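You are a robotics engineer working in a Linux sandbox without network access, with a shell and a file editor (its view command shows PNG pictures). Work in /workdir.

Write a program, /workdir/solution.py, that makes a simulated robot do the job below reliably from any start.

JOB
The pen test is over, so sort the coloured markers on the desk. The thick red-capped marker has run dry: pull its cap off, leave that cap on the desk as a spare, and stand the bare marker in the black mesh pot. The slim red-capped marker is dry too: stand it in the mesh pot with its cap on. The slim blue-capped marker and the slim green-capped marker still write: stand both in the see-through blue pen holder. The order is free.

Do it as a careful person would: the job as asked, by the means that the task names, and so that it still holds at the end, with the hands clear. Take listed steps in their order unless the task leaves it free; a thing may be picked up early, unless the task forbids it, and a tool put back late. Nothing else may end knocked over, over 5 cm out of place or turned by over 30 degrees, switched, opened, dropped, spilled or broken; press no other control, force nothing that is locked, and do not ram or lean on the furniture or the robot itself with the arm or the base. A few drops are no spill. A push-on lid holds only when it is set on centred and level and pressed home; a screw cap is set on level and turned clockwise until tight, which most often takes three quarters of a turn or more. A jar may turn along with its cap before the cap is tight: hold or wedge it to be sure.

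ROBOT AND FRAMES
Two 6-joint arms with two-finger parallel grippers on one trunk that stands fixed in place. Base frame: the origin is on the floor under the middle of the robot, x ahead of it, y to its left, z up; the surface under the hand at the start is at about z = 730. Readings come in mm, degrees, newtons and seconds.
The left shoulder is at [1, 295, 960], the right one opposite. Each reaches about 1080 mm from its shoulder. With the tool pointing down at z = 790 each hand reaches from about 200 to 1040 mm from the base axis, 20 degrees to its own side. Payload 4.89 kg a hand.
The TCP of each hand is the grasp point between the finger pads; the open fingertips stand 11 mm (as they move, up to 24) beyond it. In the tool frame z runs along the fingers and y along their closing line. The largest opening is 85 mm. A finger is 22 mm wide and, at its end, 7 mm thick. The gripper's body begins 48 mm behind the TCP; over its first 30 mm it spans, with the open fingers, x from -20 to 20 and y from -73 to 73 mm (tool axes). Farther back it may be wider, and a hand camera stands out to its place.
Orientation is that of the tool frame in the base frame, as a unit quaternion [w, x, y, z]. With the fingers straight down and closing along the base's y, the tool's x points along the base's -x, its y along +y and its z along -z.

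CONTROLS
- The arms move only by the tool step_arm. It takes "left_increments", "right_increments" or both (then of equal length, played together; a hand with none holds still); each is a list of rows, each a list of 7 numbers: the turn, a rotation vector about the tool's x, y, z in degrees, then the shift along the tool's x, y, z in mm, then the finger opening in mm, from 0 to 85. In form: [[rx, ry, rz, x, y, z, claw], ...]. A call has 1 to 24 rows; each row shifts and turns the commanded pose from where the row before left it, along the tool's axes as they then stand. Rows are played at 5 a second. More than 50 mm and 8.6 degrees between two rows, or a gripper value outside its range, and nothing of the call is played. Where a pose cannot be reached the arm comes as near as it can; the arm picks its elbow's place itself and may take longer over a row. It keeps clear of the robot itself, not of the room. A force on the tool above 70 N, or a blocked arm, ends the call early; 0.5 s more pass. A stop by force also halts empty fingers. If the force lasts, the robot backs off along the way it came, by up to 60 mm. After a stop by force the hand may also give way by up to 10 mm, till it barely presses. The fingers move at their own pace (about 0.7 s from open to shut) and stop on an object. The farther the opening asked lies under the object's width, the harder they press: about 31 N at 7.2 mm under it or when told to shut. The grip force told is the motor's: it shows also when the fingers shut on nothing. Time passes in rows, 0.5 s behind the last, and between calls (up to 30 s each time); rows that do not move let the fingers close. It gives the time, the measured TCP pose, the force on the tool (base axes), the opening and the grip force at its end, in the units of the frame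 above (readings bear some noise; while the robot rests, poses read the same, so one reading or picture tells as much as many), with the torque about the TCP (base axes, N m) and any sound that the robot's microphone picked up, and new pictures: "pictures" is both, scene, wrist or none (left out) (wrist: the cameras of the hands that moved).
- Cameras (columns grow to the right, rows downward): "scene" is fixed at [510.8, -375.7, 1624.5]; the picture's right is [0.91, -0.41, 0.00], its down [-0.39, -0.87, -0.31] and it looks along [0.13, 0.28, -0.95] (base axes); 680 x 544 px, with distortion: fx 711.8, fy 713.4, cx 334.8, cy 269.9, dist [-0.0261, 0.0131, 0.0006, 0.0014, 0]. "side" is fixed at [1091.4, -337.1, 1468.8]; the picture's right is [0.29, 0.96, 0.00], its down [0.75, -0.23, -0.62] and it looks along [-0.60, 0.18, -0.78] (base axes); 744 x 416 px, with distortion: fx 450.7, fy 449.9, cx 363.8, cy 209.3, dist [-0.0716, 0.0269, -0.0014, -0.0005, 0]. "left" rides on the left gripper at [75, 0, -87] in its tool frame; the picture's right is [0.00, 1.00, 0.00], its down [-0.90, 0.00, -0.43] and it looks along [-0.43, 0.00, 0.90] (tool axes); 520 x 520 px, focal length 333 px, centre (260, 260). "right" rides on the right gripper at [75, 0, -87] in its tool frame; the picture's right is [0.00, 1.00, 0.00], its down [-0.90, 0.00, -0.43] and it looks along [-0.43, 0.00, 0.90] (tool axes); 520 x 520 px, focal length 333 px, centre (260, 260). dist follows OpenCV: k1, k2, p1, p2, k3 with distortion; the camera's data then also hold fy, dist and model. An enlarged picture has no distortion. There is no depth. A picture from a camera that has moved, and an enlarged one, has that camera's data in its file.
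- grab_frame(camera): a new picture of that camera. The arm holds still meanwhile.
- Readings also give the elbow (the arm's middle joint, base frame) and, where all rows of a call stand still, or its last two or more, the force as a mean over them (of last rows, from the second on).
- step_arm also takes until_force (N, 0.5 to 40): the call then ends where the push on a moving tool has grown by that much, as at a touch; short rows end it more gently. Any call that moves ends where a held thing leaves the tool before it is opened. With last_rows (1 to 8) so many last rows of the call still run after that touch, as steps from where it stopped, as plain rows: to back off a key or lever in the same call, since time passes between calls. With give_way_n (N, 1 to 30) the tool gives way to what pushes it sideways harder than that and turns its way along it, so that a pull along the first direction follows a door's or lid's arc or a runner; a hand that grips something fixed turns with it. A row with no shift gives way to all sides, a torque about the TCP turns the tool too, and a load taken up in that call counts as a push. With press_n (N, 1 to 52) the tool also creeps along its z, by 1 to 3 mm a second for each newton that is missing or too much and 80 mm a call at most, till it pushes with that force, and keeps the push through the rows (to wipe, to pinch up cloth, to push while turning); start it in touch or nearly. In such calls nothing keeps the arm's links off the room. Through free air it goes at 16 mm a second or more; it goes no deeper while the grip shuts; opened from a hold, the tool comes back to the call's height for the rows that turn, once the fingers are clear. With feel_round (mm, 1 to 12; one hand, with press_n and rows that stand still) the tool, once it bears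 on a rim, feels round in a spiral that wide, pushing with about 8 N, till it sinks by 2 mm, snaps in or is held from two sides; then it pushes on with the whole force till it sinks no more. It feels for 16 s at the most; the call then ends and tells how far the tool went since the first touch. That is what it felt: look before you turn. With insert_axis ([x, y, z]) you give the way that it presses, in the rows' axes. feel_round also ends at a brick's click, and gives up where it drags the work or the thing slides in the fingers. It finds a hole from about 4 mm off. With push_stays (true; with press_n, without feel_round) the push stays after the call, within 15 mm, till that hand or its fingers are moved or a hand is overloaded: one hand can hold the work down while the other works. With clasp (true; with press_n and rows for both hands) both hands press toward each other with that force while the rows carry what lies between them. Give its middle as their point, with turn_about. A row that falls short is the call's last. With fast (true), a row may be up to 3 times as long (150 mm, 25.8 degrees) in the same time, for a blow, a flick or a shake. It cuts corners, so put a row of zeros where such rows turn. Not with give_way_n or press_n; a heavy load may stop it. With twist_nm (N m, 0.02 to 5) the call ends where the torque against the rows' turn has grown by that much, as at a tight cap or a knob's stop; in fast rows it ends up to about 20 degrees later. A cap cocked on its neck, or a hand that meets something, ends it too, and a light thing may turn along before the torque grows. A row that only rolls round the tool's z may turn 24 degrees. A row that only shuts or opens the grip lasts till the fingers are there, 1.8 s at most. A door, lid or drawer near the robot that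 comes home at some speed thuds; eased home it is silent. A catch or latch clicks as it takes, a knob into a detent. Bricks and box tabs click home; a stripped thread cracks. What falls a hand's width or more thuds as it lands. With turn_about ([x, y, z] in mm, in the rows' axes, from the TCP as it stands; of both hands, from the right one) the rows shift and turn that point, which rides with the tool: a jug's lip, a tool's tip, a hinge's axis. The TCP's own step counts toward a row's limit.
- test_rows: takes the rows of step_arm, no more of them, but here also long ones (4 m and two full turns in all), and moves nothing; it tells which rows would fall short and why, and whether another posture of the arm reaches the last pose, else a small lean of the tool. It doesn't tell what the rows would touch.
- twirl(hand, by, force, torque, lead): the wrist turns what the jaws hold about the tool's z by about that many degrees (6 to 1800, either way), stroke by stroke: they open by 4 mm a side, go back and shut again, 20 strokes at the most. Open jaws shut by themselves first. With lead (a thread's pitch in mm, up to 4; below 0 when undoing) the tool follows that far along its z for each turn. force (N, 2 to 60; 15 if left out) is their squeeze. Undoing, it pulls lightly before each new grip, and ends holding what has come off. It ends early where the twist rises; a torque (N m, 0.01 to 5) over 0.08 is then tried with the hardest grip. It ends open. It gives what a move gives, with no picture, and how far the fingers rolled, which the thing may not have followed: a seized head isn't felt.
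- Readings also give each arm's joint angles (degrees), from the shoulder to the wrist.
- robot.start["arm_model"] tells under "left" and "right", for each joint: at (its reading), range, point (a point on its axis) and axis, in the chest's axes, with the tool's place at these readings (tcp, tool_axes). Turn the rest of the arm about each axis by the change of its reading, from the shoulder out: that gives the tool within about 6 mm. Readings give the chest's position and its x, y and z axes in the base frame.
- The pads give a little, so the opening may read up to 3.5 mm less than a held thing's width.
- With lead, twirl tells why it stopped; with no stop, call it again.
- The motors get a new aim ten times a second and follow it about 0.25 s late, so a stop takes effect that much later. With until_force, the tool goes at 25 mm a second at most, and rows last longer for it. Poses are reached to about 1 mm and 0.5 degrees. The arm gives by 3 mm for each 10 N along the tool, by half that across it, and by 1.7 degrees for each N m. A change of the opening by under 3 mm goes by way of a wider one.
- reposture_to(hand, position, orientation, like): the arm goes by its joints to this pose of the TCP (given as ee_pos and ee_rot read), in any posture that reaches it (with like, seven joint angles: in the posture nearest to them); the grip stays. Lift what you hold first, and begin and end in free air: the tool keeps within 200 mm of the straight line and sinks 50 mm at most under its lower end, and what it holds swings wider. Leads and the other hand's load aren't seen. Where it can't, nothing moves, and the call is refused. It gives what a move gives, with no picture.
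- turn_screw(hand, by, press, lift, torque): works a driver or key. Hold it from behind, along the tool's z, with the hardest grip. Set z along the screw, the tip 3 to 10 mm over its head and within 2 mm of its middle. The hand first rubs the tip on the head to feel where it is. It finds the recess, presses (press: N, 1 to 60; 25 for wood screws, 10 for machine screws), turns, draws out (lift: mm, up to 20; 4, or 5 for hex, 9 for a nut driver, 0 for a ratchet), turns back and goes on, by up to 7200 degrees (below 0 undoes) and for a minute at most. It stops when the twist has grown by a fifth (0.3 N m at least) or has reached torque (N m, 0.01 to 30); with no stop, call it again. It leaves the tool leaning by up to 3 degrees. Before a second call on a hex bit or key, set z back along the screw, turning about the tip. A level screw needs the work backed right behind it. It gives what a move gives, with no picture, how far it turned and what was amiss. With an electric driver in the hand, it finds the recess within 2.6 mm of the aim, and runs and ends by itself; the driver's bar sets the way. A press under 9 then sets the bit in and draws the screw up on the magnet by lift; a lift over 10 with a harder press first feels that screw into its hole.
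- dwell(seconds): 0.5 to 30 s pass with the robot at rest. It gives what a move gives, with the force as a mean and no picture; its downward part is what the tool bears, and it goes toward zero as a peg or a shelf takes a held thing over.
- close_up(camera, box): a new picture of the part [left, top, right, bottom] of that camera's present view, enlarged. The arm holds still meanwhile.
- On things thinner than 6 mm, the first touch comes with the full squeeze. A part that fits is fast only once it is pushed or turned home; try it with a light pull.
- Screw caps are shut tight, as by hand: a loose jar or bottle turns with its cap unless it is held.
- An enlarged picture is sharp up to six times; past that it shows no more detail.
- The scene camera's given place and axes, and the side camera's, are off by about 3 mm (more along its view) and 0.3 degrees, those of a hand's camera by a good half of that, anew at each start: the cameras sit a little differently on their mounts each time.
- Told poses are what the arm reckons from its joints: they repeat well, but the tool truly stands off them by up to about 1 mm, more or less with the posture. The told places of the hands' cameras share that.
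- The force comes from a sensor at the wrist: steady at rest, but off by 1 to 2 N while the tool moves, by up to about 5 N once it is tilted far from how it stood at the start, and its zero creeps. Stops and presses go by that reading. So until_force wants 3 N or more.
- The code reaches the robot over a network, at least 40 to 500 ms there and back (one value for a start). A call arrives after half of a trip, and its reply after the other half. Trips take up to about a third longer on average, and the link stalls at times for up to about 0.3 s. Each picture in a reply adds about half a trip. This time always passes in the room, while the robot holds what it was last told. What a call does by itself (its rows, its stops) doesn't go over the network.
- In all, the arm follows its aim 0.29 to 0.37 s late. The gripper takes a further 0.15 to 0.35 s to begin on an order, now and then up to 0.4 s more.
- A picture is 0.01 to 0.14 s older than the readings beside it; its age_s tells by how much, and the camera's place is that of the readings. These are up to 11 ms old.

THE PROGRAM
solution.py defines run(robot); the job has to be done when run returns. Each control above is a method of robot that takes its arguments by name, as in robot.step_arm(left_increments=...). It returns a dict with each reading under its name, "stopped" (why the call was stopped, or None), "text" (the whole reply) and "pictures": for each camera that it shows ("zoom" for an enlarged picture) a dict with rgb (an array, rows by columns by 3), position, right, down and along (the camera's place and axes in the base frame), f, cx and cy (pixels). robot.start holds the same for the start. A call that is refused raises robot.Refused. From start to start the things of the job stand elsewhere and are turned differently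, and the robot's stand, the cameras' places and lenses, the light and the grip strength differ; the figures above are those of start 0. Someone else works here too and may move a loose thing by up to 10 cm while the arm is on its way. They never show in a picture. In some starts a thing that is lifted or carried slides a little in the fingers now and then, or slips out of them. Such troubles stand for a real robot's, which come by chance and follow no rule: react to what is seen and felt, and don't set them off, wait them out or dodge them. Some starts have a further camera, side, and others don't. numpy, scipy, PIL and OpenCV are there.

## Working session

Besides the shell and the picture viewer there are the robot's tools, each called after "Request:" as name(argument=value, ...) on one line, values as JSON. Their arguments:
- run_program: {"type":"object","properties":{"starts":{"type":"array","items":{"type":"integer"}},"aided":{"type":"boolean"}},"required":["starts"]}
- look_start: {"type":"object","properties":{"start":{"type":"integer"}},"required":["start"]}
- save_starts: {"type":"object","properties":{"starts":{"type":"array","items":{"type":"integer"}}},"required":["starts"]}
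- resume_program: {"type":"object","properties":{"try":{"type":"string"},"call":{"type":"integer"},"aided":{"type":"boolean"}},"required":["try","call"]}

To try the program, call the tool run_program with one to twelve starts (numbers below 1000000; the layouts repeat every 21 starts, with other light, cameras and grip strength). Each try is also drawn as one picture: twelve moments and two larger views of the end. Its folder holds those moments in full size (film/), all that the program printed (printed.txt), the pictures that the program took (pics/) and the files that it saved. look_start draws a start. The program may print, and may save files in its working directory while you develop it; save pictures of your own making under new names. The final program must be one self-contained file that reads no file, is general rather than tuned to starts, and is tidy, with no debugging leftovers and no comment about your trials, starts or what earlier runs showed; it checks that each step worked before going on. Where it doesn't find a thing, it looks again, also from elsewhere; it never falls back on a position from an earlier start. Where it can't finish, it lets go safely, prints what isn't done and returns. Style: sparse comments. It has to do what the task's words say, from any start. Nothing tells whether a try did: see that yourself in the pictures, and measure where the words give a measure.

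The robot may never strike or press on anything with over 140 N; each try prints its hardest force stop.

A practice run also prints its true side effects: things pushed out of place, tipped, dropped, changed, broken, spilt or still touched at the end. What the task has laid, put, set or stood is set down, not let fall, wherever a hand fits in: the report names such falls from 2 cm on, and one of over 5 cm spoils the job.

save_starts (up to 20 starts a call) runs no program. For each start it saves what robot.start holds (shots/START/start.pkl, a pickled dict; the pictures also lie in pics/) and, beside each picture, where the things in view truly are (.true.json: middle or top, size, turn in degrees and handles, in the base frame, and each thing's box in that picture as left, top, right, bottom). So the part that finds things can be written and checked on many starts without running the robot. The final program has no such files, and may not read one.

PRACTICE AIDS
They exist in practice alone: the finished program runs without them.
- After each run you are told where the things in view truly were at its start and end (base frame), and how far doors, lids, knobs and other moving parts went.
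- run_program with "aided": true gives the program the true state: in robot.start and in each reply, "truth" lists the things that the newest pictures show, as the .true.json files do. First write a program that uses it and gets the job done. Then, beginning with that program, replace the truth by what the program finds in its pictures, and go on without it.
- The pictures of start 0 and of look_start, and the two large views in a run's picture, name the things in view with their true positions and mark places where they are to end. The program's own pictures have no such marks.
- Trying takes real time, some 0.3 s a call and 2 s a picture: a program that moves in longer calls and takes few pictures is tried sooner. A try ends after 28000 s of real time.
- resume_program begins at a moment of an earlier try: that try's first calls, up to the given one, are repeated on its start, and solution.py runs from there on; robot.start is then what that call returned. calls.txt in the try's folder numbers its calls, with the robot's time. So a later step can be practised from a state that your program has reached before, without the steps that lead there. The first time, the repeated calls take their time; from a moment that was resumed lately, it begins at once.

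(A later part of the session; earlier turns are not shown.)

Request:
run_program(starts=[106,113,115,116,117,118,119,120,121,122,127,148], aided=true)

```text
start 106: the program ran to its end; ended at 367 s after 207 calls; force stops 0; side effects: none; picture: runs/013_start106/film.png
truly, at the start (base frame, mm): red ink slim permanent marker middle [646.0, -250.0, 737.0], turned -90.0 degrees; reject pot top [493.0, -83.0, 734.0], turned 62.0 degrees; green ink slim permanent marker middle [556.0, -267.0, 737.0], turned -90.0 degrees; pen holder top [799.0, -235.0, 734.0], turned -180.0 degrees; blue ink slim permanent marker middle [626.0, -430.0, 737.0], turned -90.0 degrees; red ink permanent marker middle [625.0, -72.0, 738.0], turned -91.0 degrees; desk top top [670.0, 21.0, 730.0], turned -180.0 degrees; mesh pen pot middle [493.0, -83.0, 779.0], turned 62.0 degrees; refillable permanent marker cap middle [618.0, 14.0, 738.0], turned 117.0 degrees; black ink refillable permanent marker middle [664.0, 37.0, 738.0], turned 117.0 degrees; rubber stamp middle [640.0, 170.0, 769.0], turned -160.0 degrees; permanent marker cap middle [677.0, -73.0, 738.0], turned -91.0 degrees; slim permanent marker cap middle [677.0, -431.0, 737.0], turned -90.0 degrees; cupboard light switch middle [782.0, -637.0, 1272.0], turned to -7.0 degrees (shut -7.0, open 7.0); slim permanent marker cap middle [607.0, -268.0, 737.0], turned -90.0 degrees; slim permanent marker cap middle [809.0, -107.0, 737.0], turned 28.0 degrees
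truly, at the end (base frame, mm): red ink slim permanent marker middle [500.0, -103.0, 797.0], turned 67.0 degrees; reject pot top [493.0, -83.0, 734.0], turned 62.0 degrees; green ink slim permanent marker middle [825.0, -239.0, 799.0], turned -75.0 degrees; pen holder top [799.0, -235.0, 734.0], turned 180.0 degrees; blue ink slim permanent marker middle [805.0, -212.0, 799.0], turned -75.0 degrees; red ink permanent marker middle [492.0, -82.0, 798.0], turned 168.0 degrees; desk top top [670.0, 21.0, 730.0], turned -180.0 degrees; slim permanent marker cap middle [500.0, -103.0, 849.0], turned 67.0 degrees; rubber stamp middle [640.0, 170.0, 769.0], turned -160.0 degrees; ink pad middle [650.0, 310.0, 738.0], turned -180.0 degrees; permanent marker cap middle [535.0, 74.0, 738.0], turned -151.0 degrees; slim permanent marker cap middle [805.0, -212.0, 850.0], turned -75.0 degrees; mesh pen pot middle [493.0, -83.0, 779.0], turned 62.0 degrees; slim permanent marker cap middle [826.0, -240.0, 850.0], turned -75.0 degrees; marker refill pot middle [650.0, 460.0, 765.0], turned -120.0 degrees; refillable permanent marker cap middle [618.0, 14.0, 738.0], turned 117.0 degrees
truly, parts that move: cupboard light switch turns from -7 (shut) to 7 (open) degrees: -7 at the start, -7 to -7 on the way, -7 at the end; click pen button slides from 0 (shut) to 8 (open) mm: -0 at the start, -0 to -0 on the way, -0 at the end

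start 113: the program ran to its end; ended at 366 s after 226 calls; force stops 0; side effects: none; picture: runs/013_start113/film.png
truly, at the start (base frame, mm): red ink slim permanent marker middle [696.0, -250.0, 737.0], turned -90.0 degrees; reject pot top [923.0, 74.0, 734.0], turned -79.0 degrees; green ink slim permanent marker middle [606.0, -267.0, 737.0], turned -90.0 degrees; pen holder top [849.0, -235.0, 734.0], turned -180.0 degrees; blue ink slim permanent marker middle [676.0, -430.0, 737.0], turned -90.0 degrees; red ink permanent marker middle [675.0, -72.0, 738.0], turned -91.0 degrees; desk top top [720.0, 21.0, 730.0], turned -180.0 degrees; slim permanent marker cap middle [727.0, -431.0, 737.0], turned -90.0 degrees; slim permanent marker cap middle [657.0, -268.0, 737.0], turned -90.0 degrees; refillable permanent marker cap middle [668.0, 14.0, 738.0], turned 117.0 degrees; rubber stamp middle [690.0, 170.0, 769.0], turned -160.0 degrees; black ink refillable permanent marker middle [714.0, 37.0, 738.0], turned 117.0 degrees; slim permanent marker cap middle [747.0, -251.0, 736.0], turned -90.0 degrees; curled top note middle [837.0, -371.0, 759.0], its own corners [[880.0, -366.0, 790.0], [796.0, -387.0, 790.0], [799.0, -395.0, 736.0], [882.0, -375.0, 736.0]], 37% lying open; permanent marker cap middle [727.0, -73.0, 738.0], turned -91.0 degrees; click pen middle [830.0, -362.0, 740.0], turned 104.0 degrees
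truly, at the end (base frame, mm): red ink slim permanent marker middle [904.0, 59.0, 797.0], turned 26.0 degrees; reject pot top [923.0, 74.0, 734.0], turned -80.0 degrees; green ink slim permanent marker middle [872.0, -239.0, 799.0], turned -61.0 degrees; pen holder top [849.0, -235.0, 734.0], turned -180.0 degrees; blue ink slim permanent marker middle [851.0, -211.0, 799.0], turned -105.0 degrees; red ink permanent marker middle [925.0, 81.0, 798.0], turned 4.0 degrees; desk top top [720.0, 21.0, 730.0], turned -180.0 degrees; rubber stamp middle [690.0, 170.0, 769.0], turned -160.0 degrees; ink pad middle [700.0, 310.0, 738.0], turned -180.0 degrees; permanent marker cap middle [676.0, -171.0, 738.0], turned -92.0 degrees; slim permanent marker cap middle [851.0, -211.0, 850.0], turned -105.0 degrees; refillable permanent marker cap middle [668.0, 14.0, 738.0], turned 117.0 degrees; marker refill pot middle [700.0, 460.0, 765.0], turned -120.0 degrees; slim permanent marker cap middle [872.0, -240.0, 850.0], turned -61.0 degrees; black ink refillable permanent marker middle [714.0, 37.0, 738.0], turned 117.0 degrees; curled top note middle [837.0, -371.0, 759.0], its own corners [[880.0, -366.0, 790.0], [796.0, -387.0, 790.0], [799.0, -395.0, 736.0], [882.0, -375.0, 736.0]], 37% lying open
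truly, parts that move: click pen button slides from 0 (shut) to 8 (open) mm: -0 at the start, -0 to -0 on the way, -0 at the end
Looking again: the slim blue marker left the fingers

start 115: the program ran to its end; ended at 343 s after 203 calls; force stops 0; side effects: none; picture: runs/013_start115/film.png
truly, at the start (base frame, mm): red ink slim permanent marker middle [746.0, -250.0, 737.0], turned -90.0 degrees; reject pot top [755.0, -139.0, 734.0], turned 95.0 degrees; green ink slim permanent marker middle [656.0, -267.0, 737.0], turned -90.0 degrees; pen holder top [899.0, -235.0, 734.0], turned -180.0 degrees; blue ink slim permanent marker middle [726.0, -430.0, 737.0], turned -90.0 degrees; red ink permanent marker middle [725.0, -72.0, 738.0], turned -91.0 degrees; desk top top [770.0, 21.0, 730.0], turned -180.0 degrees; refillable permanent marker cap middle [718.0, 14.0, 738.0], turned 117.0 degrees; slim permanent marker cap middle [777.0, -431.0, 737.0], turned -90.0 degrees; slim permanent marker cap middle [707.0, -268.0, 737.0], turned -90.0 degrees; mesh pen pot middle [755.0, -139.0, 779.0], turned 95.0 degrees; black ink refillable permanent marker middle [764.0, 37.0, 738.0], turned 117.0 degrees; rubber stamp middle [740.0, 170.0, 769.0], turned -160.0 degrees; permanent marker cap middle [777.0, -73.0, 738.0], turned -91.0 degrees; slim permanent marker cap middle [797.0, -251.0, 736.0], turned -90.0 degrees; curled top note middle [887.0, -371.0, 759.0], its own corners [[930.0, -366.0, 790.0], [846.0, -387.0, 790.0], [849.0, -395.0, 736.0], [932.0, -375.0, 736.0]], 37% lying open
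truly, at the end (base frame, mm): red ink slim permanent marker middle [732.0, -141.0, 797.0], turned -68.0 degrees; reject pot top [755.0, -139.0, 734.0], turned 95.0 degrees; green ink slim permanent marker middle [927.0, -238.0, 799.0], turned -76.0 degrees; pen holder top [899.0, -235.0, 734.0], turned -180.0 degrees; blue ink slim permanent marker middle [905.0, -214.0, 799.0], turned -75.0 degrees; red ink permanent marker middle [755.0, -143.0, 798.0], turned -56.0 degrees; desk top top [770.0, 21.0, 730.0], turned -180.0 degrees; slim permanent marker cap middle [733.0, -141.0, 849.0], turned -68.0 degrees; permanent marker cap middle [626.0, -162.0, 738.0], turned -151.0 degrees; rubber stamp middle [740.0, 170.0, 769.0], turned -160.0 degrees; ink pad middle [750.0, 310.0, 738.0], turned -180.0 degrees; mesh pen pot middle [755.0, -139.0, 779.0], turned 95.0 degrees; refillable permanent marker cap middle [718.0, 14.0, 738.0], turned 117.0 degrees
truly, parts that move: cupboard light switch turns from -7 (shut) to 7 (open) degrees: -7 at the start, -7 to -7 on the way, -7 at the end; click pen button slides from 0 (shut) to 8 (open) mm: -0 at the start, -0 to -0 on the way, -0 at the end

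start 116: the program ran to its end; ended at 369 s after 202 calls; force stops 0; side effects: none; picture: runs/013_start116/film.png
truly, at the start (base frame, mm): red ink slim permanent marker middle [746.0, -200.0, 737.0], turned -90.0 degrees; reject pot top [925.0, 130.0, 734.0], turned 5.0 degrees; green ink slim permanent marker middle [656.0, -217.0, 737.0], turned -90.0 degrees; pen holder top [899.0, -185.0, 734.0], turned -180.0 degrees; blue ink slim permanent marker middle [726.0, -380.0, 737.0], turned -90.0 degrees; red ink permanent marker middle [725.0, -22.0, 738.0], turned -91.0 degrees; desk top top [770.0, 71.0, 730.0], turned -180.0 degrees; slim permanent marker cap middle [707.0, -218.0, 737.0], turned -90.0 degrees; refillable permanent marker cap middle [718.0, 64.0, 738.0], turned 117.0 degrees; slim permanent marker cap middle [777.0, -381.0, 737.0], turned -90.0 degrees; rubber stamp middle [740.0, 220.0, 769.0], turned -160.0 degrees; black ink refillable permanent marker middle [764.0, 87.0, 738.0], turned 117.0 degrees; permanent marker cap middle [777.0, -23.0, 738.0], turned -91.0 degrees; slim permanent marker cap middle [797.0, -201.0, 736.0], turned -90.0 degrees; curled top note middle [887.0, -321.0, 759.0], its own corners [[930.0, -316.0, 790.0], [846.0, -337.0, 790.0], [849.0, -345.0, 736.0], [932.0, -325.0, 736.0]], 37% lying open; click pen middle [880.0, -312.0, 740.0], turned 104.0 degrees
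truly, at the end (base frame, mm): red ink slim permanent marker middle [910.0, 114.0, 797.0], turned 22.0 degrees; reject pot top [925.0, 130.0, 734.0], turned 5.0 degrees; green ink slim permanent marker middle [923.0, -189.0, 799.0], turned -91.0 degrees; pen holder top [899.0, -185.0, 734.0], turned -180.0 degrees; blue ink slim permanent marker middle [904.0, -160.0, 799.0], turned -120.0 degrees; red ink permanent marker middle [929.0, 136.0, 798.0], turned 4.0 degrees; desk top top [770.0, 71.0, 730.0], turned -180.0 degrees; rubber stamp middle [740.0, 220.0, 769.0], turned -160.0 degrees; refillable permanent marker cap middle [718.0, 64.0, 738.0], turned 117.0 degrees; ink pad middle [750.0, 360.0, 738.0], turned -180.0 degrees; black ink refillable permanent marker middle [764.0, 87.0, 738.0], turned 117.0 degrees; permanent marker cap middle [738.0, -112.0, 738.0], turned -91.0 degrees
truly, parts that move: click pen button slides from 0 (shut) to 8 (open) mm: -0 at the start, -0 to -0 on the way, -0 at the end

start 117: the program ran to its end; ended at 393 s after 220 calls; force stops 0; side effects: none; picture: runs/013_start117/film.png
truly, at the start (base frame, mm): red ink slim permanent marker middle [746.0, -200.0, 737.0], turned -90.0 degrees; reject pot top [765.0, -115.0, 734.0], turned 100.0 degrees; green ink slim permanent marker middle [656.0, -217.0, 737.0], turned -90.0 degrees; pen holder top [899.0, -185.0, 734.0], turned -180.0 degrees; blue ink slim permanent marker middle [726.0, -380.0, 737.0], turned -90.0 degrees; red ink permanent marker middle [725.0, -22.0, 738.0], turned -91.0 degrees; desk top top [770.0, 71.0, 730.0], turned -180.0 degrees; refillable permanent marker cap middle [718.0, 64.0, 738.0], turned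 117.0 degrees; rubber stamp middle [740.0, 220.0, 769.0], turned -160.0 degrees; black ink refillable permanent marker middle [764.0, 87.0, 738.0], turned 117.0 degrees; slim permanent marker cap middle [707.0, -218.0, 737.0], turned -90.0 degrees; permanent marker cap middle [777.0, -23.0, 738.0], turned -91.0 degrees; mesh pen pot middle [765.0, -115.0, 779.0], turned 100.0 degrees; slim permanent marker cap middle [777.0, -381.0, 737.0], turned -90.0 degrees; slim permanent marker cap middle [797.0, -201.0, 736.0], turned -90.0 degrees
truly, at the end (base frame, mm): red ink slim permanent marker middle [763.0, -138.0, 797.0], turned 6.0 degrees; reject pot top [765.0, -115.0, 734.0], turned 100.0 degrees; green ink slim permanent marker middle [925.0, -187.0, 799.0], turned -76.0 degrees; pen holder top [899.0, -185.0, 734.0], turned -180.0 degrees; blue ink slim permanent marker middle [905.0, -161.0, 799.0], turned -75.0 degrees; red ink permanent marker middle [764.0, -114.0, 798.0], turned -43.0 degrees; desk top top [770.0, 71.0, 730.0], turned -180.0 degrees; permanent marker cap middle [629.0, 93.0, 738.0], turned -30.0 degrees; slim permanent marker cap middle [763.0, -138.0, 849.0], turned 6.0 degrees; rubber stamp middle [740.0, 220.0, 769.0], turned -160.0 degrees; refillable permanent marker cap middle [718.0, 64.0, 738.0], turned 117.0 degrees; ink pad middle [750.0, 360.0, 738.0], turned -180.0 degrees; mesh pen pot middle [765.0, -115.0, 779.0], turned 100.0 degrees; black ink refillable permanent marker middle [764.0, 87.0, 738.0], turned 117.0 degrees
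truly, parts that move: click pen button slides from 0 (shut) to 8 (open) mm: -0 at the start, -0 to -0 on the way, -0 at the end

start 118: the program ran to its end; ended at 326 s after 202 calls; force stops 0; side effects: none; picture: runs/013_start118/film.png
truly, at the start (base frame, mm): red ink slim permanent marker middle [646.0, -200.0, 737.0], turned -90.0 degrees; reject pot top [618.0, -99.0, 734.0], turned 104.0 degrees; green ink slim permanent marker middle [556.0, -217.0, 737.0], turned -90.0 degrees; pen holder top [799.0, -185.0, 734.0], turned -180.0 degrees; blue ink slim permanent marker middle [626.0, -380.0, 737.0], turned -90.0 degrees; red ink permanent marker middle [625.0, -22.0, 738.0], turned -91.0 degrees; desk top top [670.0, 71.0, 730.0], turned -180.0 degrees; black ink refillable permanent marker middle [664.0, 87.0, 738.0], turned 117.0 degrees; rubber stamp middle [640.0, 220.0, 769.0], turned -160.0 degrees; refillable permanent marker cap middle [618.0, 64.0, 738.0], turned 117.0 degrees; permanent marker cap middle [677.0, -23.0, 738.0], turned -91.0 degrees; mesh pen pot middle [618.0, -99.0, 779.0], turned 104.0 degrees; slim permanent marker cap middle [677.0, -381.0, 737.0], turned -90.0 degrees; block of packing slips middle [790.0, 275.0, 735.0], turned -172.0 degrees; slim permanent marker cap middle [809.0, -57.0, 737.0], turned 28.0 degrees; slim whiteboard marker cap middle [843.0, -14.0, 737.0], turned 20.0 degrees
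truly, at the end (base frame, mm): red ink slim permanent marker middle [598.0, -104.0, 797.0], turned -53.0 degrees; reject pot top [618.0, -99.0, 734.0], turned 104.0 degrees; green ink slim permanent marker middle [825.0, -191.0, 799.0], turned -104.0 degrees; pen holder top [799.0, -185.0, 734.0], turned 180.0 degrees; blue ink slim permanent marker middle [804.0, -160.0, 799.0], turned -75.0 degrees; red ink permanent marker middle [616.0, -101.0, 798.0], turned -73.0 degrees; desk top top [670.0, 71.0, 730.0], turned -180.0 degrees; slim permanent marker cap middle [599.0, -105.0, 849.0], turned -53.0 degrees; rubber stamp middle [640.0, 220.0, 769.0], turned -160.0 degrees; permanent marker cap middle [537.0, 124.0, 738.0], turned -29.0 degrees; ink pad middle [650.0, 360.0, 738.0], turned -180.0 degrees; refillable permanent marker cap middle [618.0, 64.0, 738.0], turned 117.0 degrees; mesh pen pot middle [618.0, -99.0, 779.0], turned 104.0 degrees; black ink refillable permanent marker middle [664.0, 87.0, 738.0], turned 117.0 degrees; slim permanent marker cap middle [804.0, -161.0, 850.0], turned -75.0 degrees; slim permanent marker cap middle [825.0, -192.0, 850.0], turned -104.0 degrees
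truly, parts that move: click pen button slides from 0 (shut) to 8 (open) mm: -0 at the start, -0 to -0 on the way, -0 at the end

start 119: the program ran to its end; ended at 381 s after 225 calls; force stops 0; side effects: none; picture: runs/013_start119/film.png
truly, at the start (base frame, mm): red ink slim permanent marker middle [695.0, -200.0, 737.0], turned -90.0 degrees; reject pot top [677.0, -116.0, 734.0], turned -113.0 degrees; green ink slim permanent marker middle [605.0, -218.0, 737.0], turned -90.0 degrees; pen holder top [849.0, -185.0, 734.0], turned 180.0 degrees; blue ink slim permanent marker middle [675.0, -380.0, 737.0], turned -90.0 degrees; red ink permanent marker middle [675.0, -22.0, 738.0], turned -91.0 degrees; desk top top [720.0, 71.0, 730.0], turned 180.0 degrees; rubber stamp middle [690.0, 220.0, 769.0], turned -160.0 degrees; refillable permanent marker cap middle [668.0, 64.0, 738.0], turned 117.0 degrees; slim permanent marker cap middle [726.0, -381.0, 737.0], turned -90.0 degrees; black ink refillable permanent marker middle [714.0, 87.0, 738.0], turned 117.0 degrees; slim permanent marker cap middle [657.0, -218.0, 737.0], turned -90.0 degrees; permanent marker cap middle [727.0, -23.0, 738.0], turned -91.0 degrees; mesh pen pot middle [677.0, -116.0, 779.0], turned -113.0 degrees; curled top note middle [837.0, -322.0, 759.0], its own corners [[880.0, -317.0, 790.0], [796.0, -337.0, 790.0], [798.0, -346.0, 736.0], [882.0, -325.0, 736.0]], 37% lying open; ink pad middle [700.0, 360.0, 738.0], turned 180.0 degrees
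truly, at the end (base frame, mm): red ink slim permanent marker middle [657.0, -117.0, 797.0], turned -53.0 degrees; reject pot top [677.0, -116.0, 734.0], turned -113.0 degrees; green ink slim permanent marker middle [871.0, -188.0, 799.0], turned -90.0 degrees; pen holder top [849.0, -185.0, 734.0], turned 180.0 degrees; blue ink slim permanent marker middle [851.0, -160.0, 799.0], turned -75.0 degrees; red ink permanent marker middle [678.0, -116.0, 798.0], turned -40.0 degrees; desk top top [720.0, 71.0, 730.0], turned 180.0 degrees; slim permanent marker cap middle [657.0, -117.0, 849.0], turned -53.0 degrees; permanent marker cap middle [569.0, 125.0, 738.0], turned -31.0 degrees; rubber stamp middle [690.0, 220.0, 769.0], turned -160.0 degrees; refillable permanent marker cap middle [668.0, 64.0, 738.0], turned 117.0 degrees; mesh pen pot middle [677.0, -116.0, 779.0], turned -113.0 degrees; ink pad middle [700.0, 360.0, 738.0], turned 180.0 degrees; black ink refillable permanent marker middle [714.0, 87.0, 738.0], turned 117.0 degrees; slim permanent marker cap middle [851.0, -161.0, 850.0], turned -75.0 degrees; slim permanent marker cap middle [871.0, -189.0, 850.0], turned -90.0 degrees
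truly, parts that move: click pen button slides from 0 (shut) to 8 (open) mm: -0 at the start, -0 to -0 on the way, -0 at the end

start 120: the program ran to its end; ended at 328 s after 202 calls; force stops 0; side effects: none; picture: runs/013_start120/film.png
truly, at the start (base frame, mm): red ink slim permanent marker middle [696.0, -250.0, 737.0], turned -90.0 degrees; reject pot top [586.0, 20.0, 734.0], turned 88.0 degrees; green ink slim permanent marker middle [606.0, -267.0, 737.0], turned -90.0 degrees; pen holder top [849.0, -235.0, 734.0], turned -180.0 degrees; blue ink slim permanent marker middle [676.0, -430.0, 737.0], turned -90.0 degrees; red ink permanent marker middle [675.0, -72.0, 738.0], turned -91.0 degrees; desk top top [720.0, 21.0, 730.0], turned -180.0 degrees; mesh pen pot middle [586.0, 20.0, 779.0], turned 88.0 degrees; rubber stamp middle [690.0, 170.0, 769.0], turned -160.0 degrees; refillable permanent marker cap middle [668.0, 14.0, 738.0], turned 117.0 degrees; black ink refillable permanent marker middle [714.0, 37.0, 738.0], turned 117.0 degrees; slim permanent marker cap middle [657.0, -268.0, 737.0], turned -90.0 degrees; slim permanent marker cap middle [727.0, -431.0, 737.0], turned -90.0 degrees; permanent marker cap middle [727.0, -73.0, 738.0], turned -91.0 degrees; slim permanent marker cap middle [747.0, -251.0, 736.0], turned -90.0 degrees; ink pad middle [700.0, 310.0, 738.0], turned -180.0 degrees
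truly, at the end (base frame, mm): red ink slim permanent marker middle [595.0, -1.0, 797.0], turned 68.0 degrees; reject pot top [586.0, 20.0, 734.0], turned 88.0 degrees; green ink slim permanent marker middle [873.0, -241.0, 799.0], turned -61.0 degrees; pen holder top [849.0, -235.0, 734.0], turned -180.0 degrees; blue ink slim permanent marker middle [852.0, -208.0, 799.0], turned -119.0 degrees; red ink permanent marker middle [583.0, 18.0, 798.0], turned -72.0 degrees; desk top top [720.0, 21.0, 730.0], turned -180.0 degrees; slim permanent marker cap middle [595.0, 0.0, 849.0], turned 68.0 degrees; rubber stamp middle [690.0, 170.0, 769.0], turned -160.0 degrees; mesh pen pot middle [586.0, 20.0, 779.0], turned 88.0 degrees; ink pad middle [700.0, 310.0, 738.0], turned -180.0 degrees; permanent marker cap middle [678.0, -171.0, 738.0], turned -90.0 degrees; slim permanent marker cap middle [851.0, -208.0, 850.0], turned -119.0 degrees; refillable permanent marker cap middle [668.0, 14.0, 738.0], turned 117.0 degrees; marker refill pot middle [700.0, 460.0, 765.0], turned -120.0 degrees; slim permanent marker cap middle [873.0, -241.0, 850.0], turned -61.0 degrees
truly, parts that move: click pen button slides from 0 (shut) to 8 (open) mm: -0 at the start, -0 to -0 on the way, -0 at the end

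start 121: the program ran to its end; ended at 352 s after 202 calls; force stops 0; side effects: none; picture: runs/013_start121/film.png
truly, at the start (base frame, mm): red ink slim permanent marker middle [746.0, -200.0, 737.0], turned -90.0 degrees; reject pot top [656.0, -111.0, 734.0], turned 46.0 degrees; green ink slim permanent marker middle [656.0, -217.0, 737.0], turned -90.0 degrees; pen holder top [899.0, -185.0, 734.0], turned -180.0 degrees; blue ink slim permanent marker middle [726.0, -380.0, 737.0], turned -90.0 degrees; red ink permanent marker middle [725.0, -22.0, 738.0], turned -91.0 degrees; desk top top [770.0, 71.0, 730.0], turned -180.0 degrees; refillable permanent marker cap middle [718.0, 64.0, 738.0], turned 117.0 degrees; rubber stamp middle [740.0, 220.0, 769.0], turned -160.0 degrees; black ink refillable permanent marker middle [764.0, 87.0, 738.0], turned 117.0 degrees; mesh pen pot middle [656.0, -111.0, 779.0], turned 46.0 degrees; permanent marker cap middle [777.0, -23.0, 738.0], turned -91.0 degrees; slim permanent marker cap middle [707.0, -218.0, 737.0], turned -90.0 degrees; slim permanent marker cap middle [777.0, -381.0, 737.0], turned -90.0 degrees; ink pad middle [750.0, 360.0, 738.0], turned -180.0 degrees; slim permanent marker cap middle [797.0, -201.0, 736.0], turned -90.0 degrees
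truly, at the end (base frame, mm): red ink slim permanent marker middle [649.0, -132.0, 797.0], turned -127.0 degrees; reject pot top [656.0, -111.0, 734.0], turned 46.0 degrees; green ink slim permanent marker middle [924.0, -190.0, 799.0], turned -60.0 degrees; pen holder top [899.0, -185.0, 734.0], turned -180.0 degrees; blue ink slim permanent marker middle [903.0, -159.0, 799.0], turned -75.0 degrees; red ink permanent marker middle [674.0, -117.0, 798.0], turned -73.0 degrees; desk top top [770.0, 71.0, 730.0], turned -180.0 degrees; slim permanent marker cap middle [649.0, -133.0, 849.0], turned -127.0 degrees; permanent marker cap middle [627.0, 92.0, 738.0], turned -30.0 degrees; rubber stamp middle [740.0, 220.0, 769.0], turned -160.0 degrees; mesh pen pot middle [656.0, -111.0, 779.0], turned 46.0 degrees; refillable permanent marker cap middle [718.0, 64.0, 738.0], turned 117.0 degrees; ink pad middle [750.0, 360.0, 738.0], turned -180.0 degrees; black ink refillable permanent marker middle [764.0, 87.0, 738.0], turned 117.0 degrees
truly, parts that move: click pen button slides from 0 (shut) to 8 (open) mm: -0 at the start, -0 to -0 on the way, -0 at the end

start 122: the program ran to its end; ended at 304 s after 184 calls; force stops 0; side effects: none; picture: runs/013_start122/film.png
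truly, at the start (base frame, mm): red ink slim permanent marker middle [646.0, -200.0, 737.0], turned -90.0 degrees; reject pot top [792.0, 89.0, 734.0], turned 167.0 degrees; green ink slim permanent marker middle [556.0, -217.0, 737.0], turned -90.0 degrees; pen holder top [924.0, -352.0, 734.0], turned 142.0 degrees; blue ink slim permanent marker middle [626.0, -380.0, 737.0], turned -90.0 degrees; red ink permanent marker middle [625.0, -22.0, 738.0], turned -91.0 degrees; desk top top [670.0, 71.0, 730.0], turned -180.0 degrees; rubber stamp middle [640.0, 220.0, 769.0], turned -160.0 degrees; black ink refillable permanent marker middle [664.0, 87.0, 738.0], turned 117.0 degrees; mesh pen pot middle [792.0, 89.0, 779.0], turned 167.0 degrees; slim permanent marker cap middle [677.0, -381.0, 737.0], turned -90.0 degrees; refillable permanent marker cap middle [618.0, 64.0, 738.0], turned 117.0 degrees; permanent marker cap middle [677.0, -23.0, 738.0], turned -91.0 degrees; block of packing slips middle [790.0, 275.0, 735.0], turned -172.0 degrees; curled top note middle [787.0, -321.0, 759.0], its own corners [[830.0, -316.0, 790.0], [746.0, -337.0, 790.0], [749.0, -345.0, 736.0], [832.0, -325.0, 736.0]], 37% lying open; slim permanent marker cap middle [607.0, -218.0, 737.0], turned -90.0 degrees
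truly, at the end (base frame, mm): red ink slim permanent marker middle [787.0, 68.0, 797.0], turned 28.0 degrees; reject pot top [792.0, 89.0, 734.0], turned 167.0 degrees; green ink slim permanent marker middle [943.0, -338.0, 799.0], turned -105.0 degrees; pen holder top [924.0, -352.0, 734.0], turned 142.0 degrees; blue ink slim permanent marker middle [908.0, -370.0, 799.0], turned -90.0 degrees; red ink permanent marker middle [792.0, 90.0, 798.0], turned -40.0 degrees; desk top top [670.0, 71.0, 730.0], turned -180.0 degrees; rubber stamp middle [640.0, 220.0, 769.0], turned -160.0 degrees; permanent marker cap middle [535.0, 123.0, 738.0], turned -30.0 degrees; ink pad middle [650.0, 360.0, 738.0], turned -180.0 degrees; refillable permanent marker cap middle [618.0, 64.0, 738.0], turned 117.0 degrees; slim permanent marker cap middle [787.0, 68.0, 849.0], turned 28.0 degrees; black ink refillable permanent marker middle [664.0, 87.0, 738.0], turned 117.0 degrees; curled top note middle [787.0, -321.0, 759.0], its own corners [[830.0, -316.0, 790.0], [746.0, -337.0, 790.0], [749.0, -345.0, 736.0], [832.0, -325.0, 736.0]], 37% lying open; click pen middle [780.0, -312.0, 740.0], turned 104.0 degrees; sticky note pad middle [782.0, -302.0, 733.0], turned -166.0 degrees
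truly, parts that move: cupboard light switch turns from -7 (shut) to 7 (open) degrees: -7 at the start, -7 to -7 on the way, -7 at the end; click pen button slides from 0 (shut) to 8 (open) mm: -0 at the start, -0 to -0 on the way, -0 at the end

start 127: the program ran to its end; ended at 357 s after 203 calls; force stops 0; side effects: none; picture: runs/013_start127/film.png
truly, at the start (base frame, mm): red ink slim permanent marker middle [646.0, -250.0, 737.0], turned -90.0 degrees; reject pot top [493.0, -83.0, 734.0], turned 62.0 degrees; green ink slim permanent marker middle [556.0, -267.0, 737.0], turned -90.0 degrees; pen holder top [799.0, -235.0, 734.0], turned -180.0 degrees; blue ink slim permanent marker middle [626.0, -430.0, 737.0], turned -90.0 degrees; red ink permanent marker middle [625.0, -72.0, 738.0], turned -91.0 degrees; desk top top [670.0, 21.0, 730.0], turned -180.0 degrees; mesh pen pot middle [493.0, -83.0, 779.0], turned 62.0 degrees; refillable permanent marker cap middle [618.0, 14.0, 738.0], turned 117.0 degrees; rubber stamp middle [640.0, 170.0, 769.0], turned -160.0 degrees; black ink refillable permanent marker middle [664.0, 37.0, 738.0], turned 117.0 degrees; permanent marker cap middle [677.0, -73.0, 738.0], turned -91.0 degrees; slim permanent marker cap middle [607.0, -268.0, 737.0], turned -90.0 degrees; slim permanent marker cap middle [677.0, -431.0, 737.0], turned -90.0 degrees; slim permanent marker cap middle [697.0, -251.0, 736.0], turned -90.0 degrees; curled top note middle [787.0, -371.0, 759.0], its own corners [[830.0, -366.0, 790.0], [746.0, -387.0, 790.0], [749.0, -395.0, 736.0], [832.0, -375.0, 736.0]], 37% lying open
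truly, at the end (base frame, mm): red ink slim permanent marker middle [470.0, -84.0, 797.0], turned -64.0 degrees; reject pot top [493.0, -83.0, 734.0], turned 62.0 degrees; green ink slim permanent marker middle [826.0, -236.0, 799.0], turned -90.0 degrees; pen holder top [799.0, -235.0, 734.0], turned -180.0 degrees; blue ink slim permanent marker middle [804.0, -206.0, 799.0], turned -75.0 degrees; red ink permanent marker middle [496.0, -80.0, 798.0], turned -56.0 degrees; desk top top [670.0, 21.0, 730.0], turned -180.0 degrees; slim permanent marker cap middle [470.0, -84.0, 849.0], turned -64.0 degrees; rubber stamp middle [640.0, 170.0, 769.0], turned -160.0 degrees; ink pad middle [650.0, 310.0, 738.0], turned -180.0 degrees; mesh pen pot middle [493.0, -83.0, 779.0], turned 62.0 degrees; slim permanent marker cap middle [804.0, -207.0, 850.0], turned -75.0 degrees; slim permanent marker cap middle [826.0, -236.0, 850.0], turned -90.0 degrees; marker refill pot middle [650.0, 460.0, 765.0], turned -120.0 degrees; refillable permanent marker cap middle [618.0, 14.0, 738.0], turned 117.0 degrees; black ink refillable permanent marker middle [664.0, 37.0, 738.0], turned 117.0 degrees
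truly, parts that move: click pen button slides from 0 (shut) to 8 (open) mm: -0 at the start, -0 to -0 on the way, -0 at the end

start 148: the program ran to its end; ended at 400 s after 202 calls; force stops 0; side effects: none; picture: runs/013_start148/film.png
truly, at the start (base frame, mm): red ink slim permanent marker middle [645.0, -250.0, 737.0], turned -90.0 degrees; reject pot top [493.0, -83.0, 734.0], turned 62.0 degrees; green ink slim permanent marker middle [555.0, -268.0, 737.0], turned -90.0 degrees; pen holder top [799.0, -235.0, 734.0], turned 180.0 degrees; blue ink slim permanent marker middle [625.0, -430.0, 737.0], turned -90.0 degrees; red ink permanent marker middle [625.0, -72.0, 738.0], turned -91.0 degrees; desk top top [670.0, 21.0, 730.0], turned 180.0 degrees; mesh pen pot middle [493.0, -83.0, 779.0], turned 62.0 degrees; refillable permanent marker cap middle [618.0, 14.0, 738.0], turned 117.0 degrees; black ink refillable permanent marker middle [664.0, 37.0, 738.0], turned 117.0 degrees; slim permanent marker cap middle [606.0, -268.0, 737.0], turned -90.0 degrees; permanent marker cap middle [677.0, -73.0, 738.0], turned -91.0 degrees; slim permanent marker cap middle [676.0, -431.0, 737.0], turned -90.0 degrees; rubber stamp middle [640.0, 170.0, 769.0], turned -160.0 degrees; slim permanent marker cap middle [696.0, -251.0, 736.0], turned -90.0 degrees; curled top note middle [787.0, -372.0, 759.0], its own corners [[830.0, -367.0, 790.0], [746.0, -387.0, 790.0], [748.0, -396.0, 736.0], [832.0, -375.0, 736.0]], 37% lying open
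truly, at the end (base frame, mm): red ink slim permanent marker middle [491.0, -93.0, 797.0], turned 70.0 degrees; reject pot top [493.0, -83.0, 734.0], turned 62.0 degrees; green ink slim permanent marker middle [825.0, -242.0, 799.0], turned -30.0 degrees; pen holder top [799.0, -235.0, 734.0], turned 180.0 degrees; blue ink slim permanent marker middle [802.0, -211.0, 799.0], turned -46.0 degrees; red ink permanent marker middle [506.0, -68.0, 798.0], turned -22.0 degrees; desk top top [670.0, 21.0, 730.0], turned 180.0 degrees; slim permanent marker cap middle [491.0, -92.0, 849.0], turned 70.0 degrees; permanent marker cap middle [490.0, 225.0, 738.0], turned 0.0 degrees; rubber stamp middle [640.0, 170.0, 769.0], turned -160.0 degrees; ink pad middle [650.0, 310.0, 738.0], turned 180.0 degrees; slim permanent marker cap middle [803.0, -212.0, 850.0], turned -46.0 degrees; mesh pen pot middle [493.0, -83.0, 779.0], turned 62.0 degrees; slim permanent marker cap middle [826.0, -242.0, 850.0], turned -30.0 degrees; marker refill pot middle [650.0, 460.0, 765.0], turned -120.0 degrees; refillable permanent marker cap middle [618.0, 14.0, 738.0], turned 117.0 degrees
truly, parts that move: click pen button slides from 0 (shut) to 8 (open) mm: -0 at the start, -0 to -0 on the way, -0 at the end
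```

```bash
cd /workdir; pgrep -af fake.py; wc -l /tmp/f1.txt; grep "FAIL\|KNOCK\|no clear\|no place\|short" /tmp/f1.txt | head -40; wc -l src/*.py
```

```text
38 /tmp/f1.txt
  228 src/a_geom.py
  342 src/b_see.py
  149 src/c_world.py
  108 src/d_hands.py
  286 src/e_plan.py
  367 src/f_job.py
 1480 total
```

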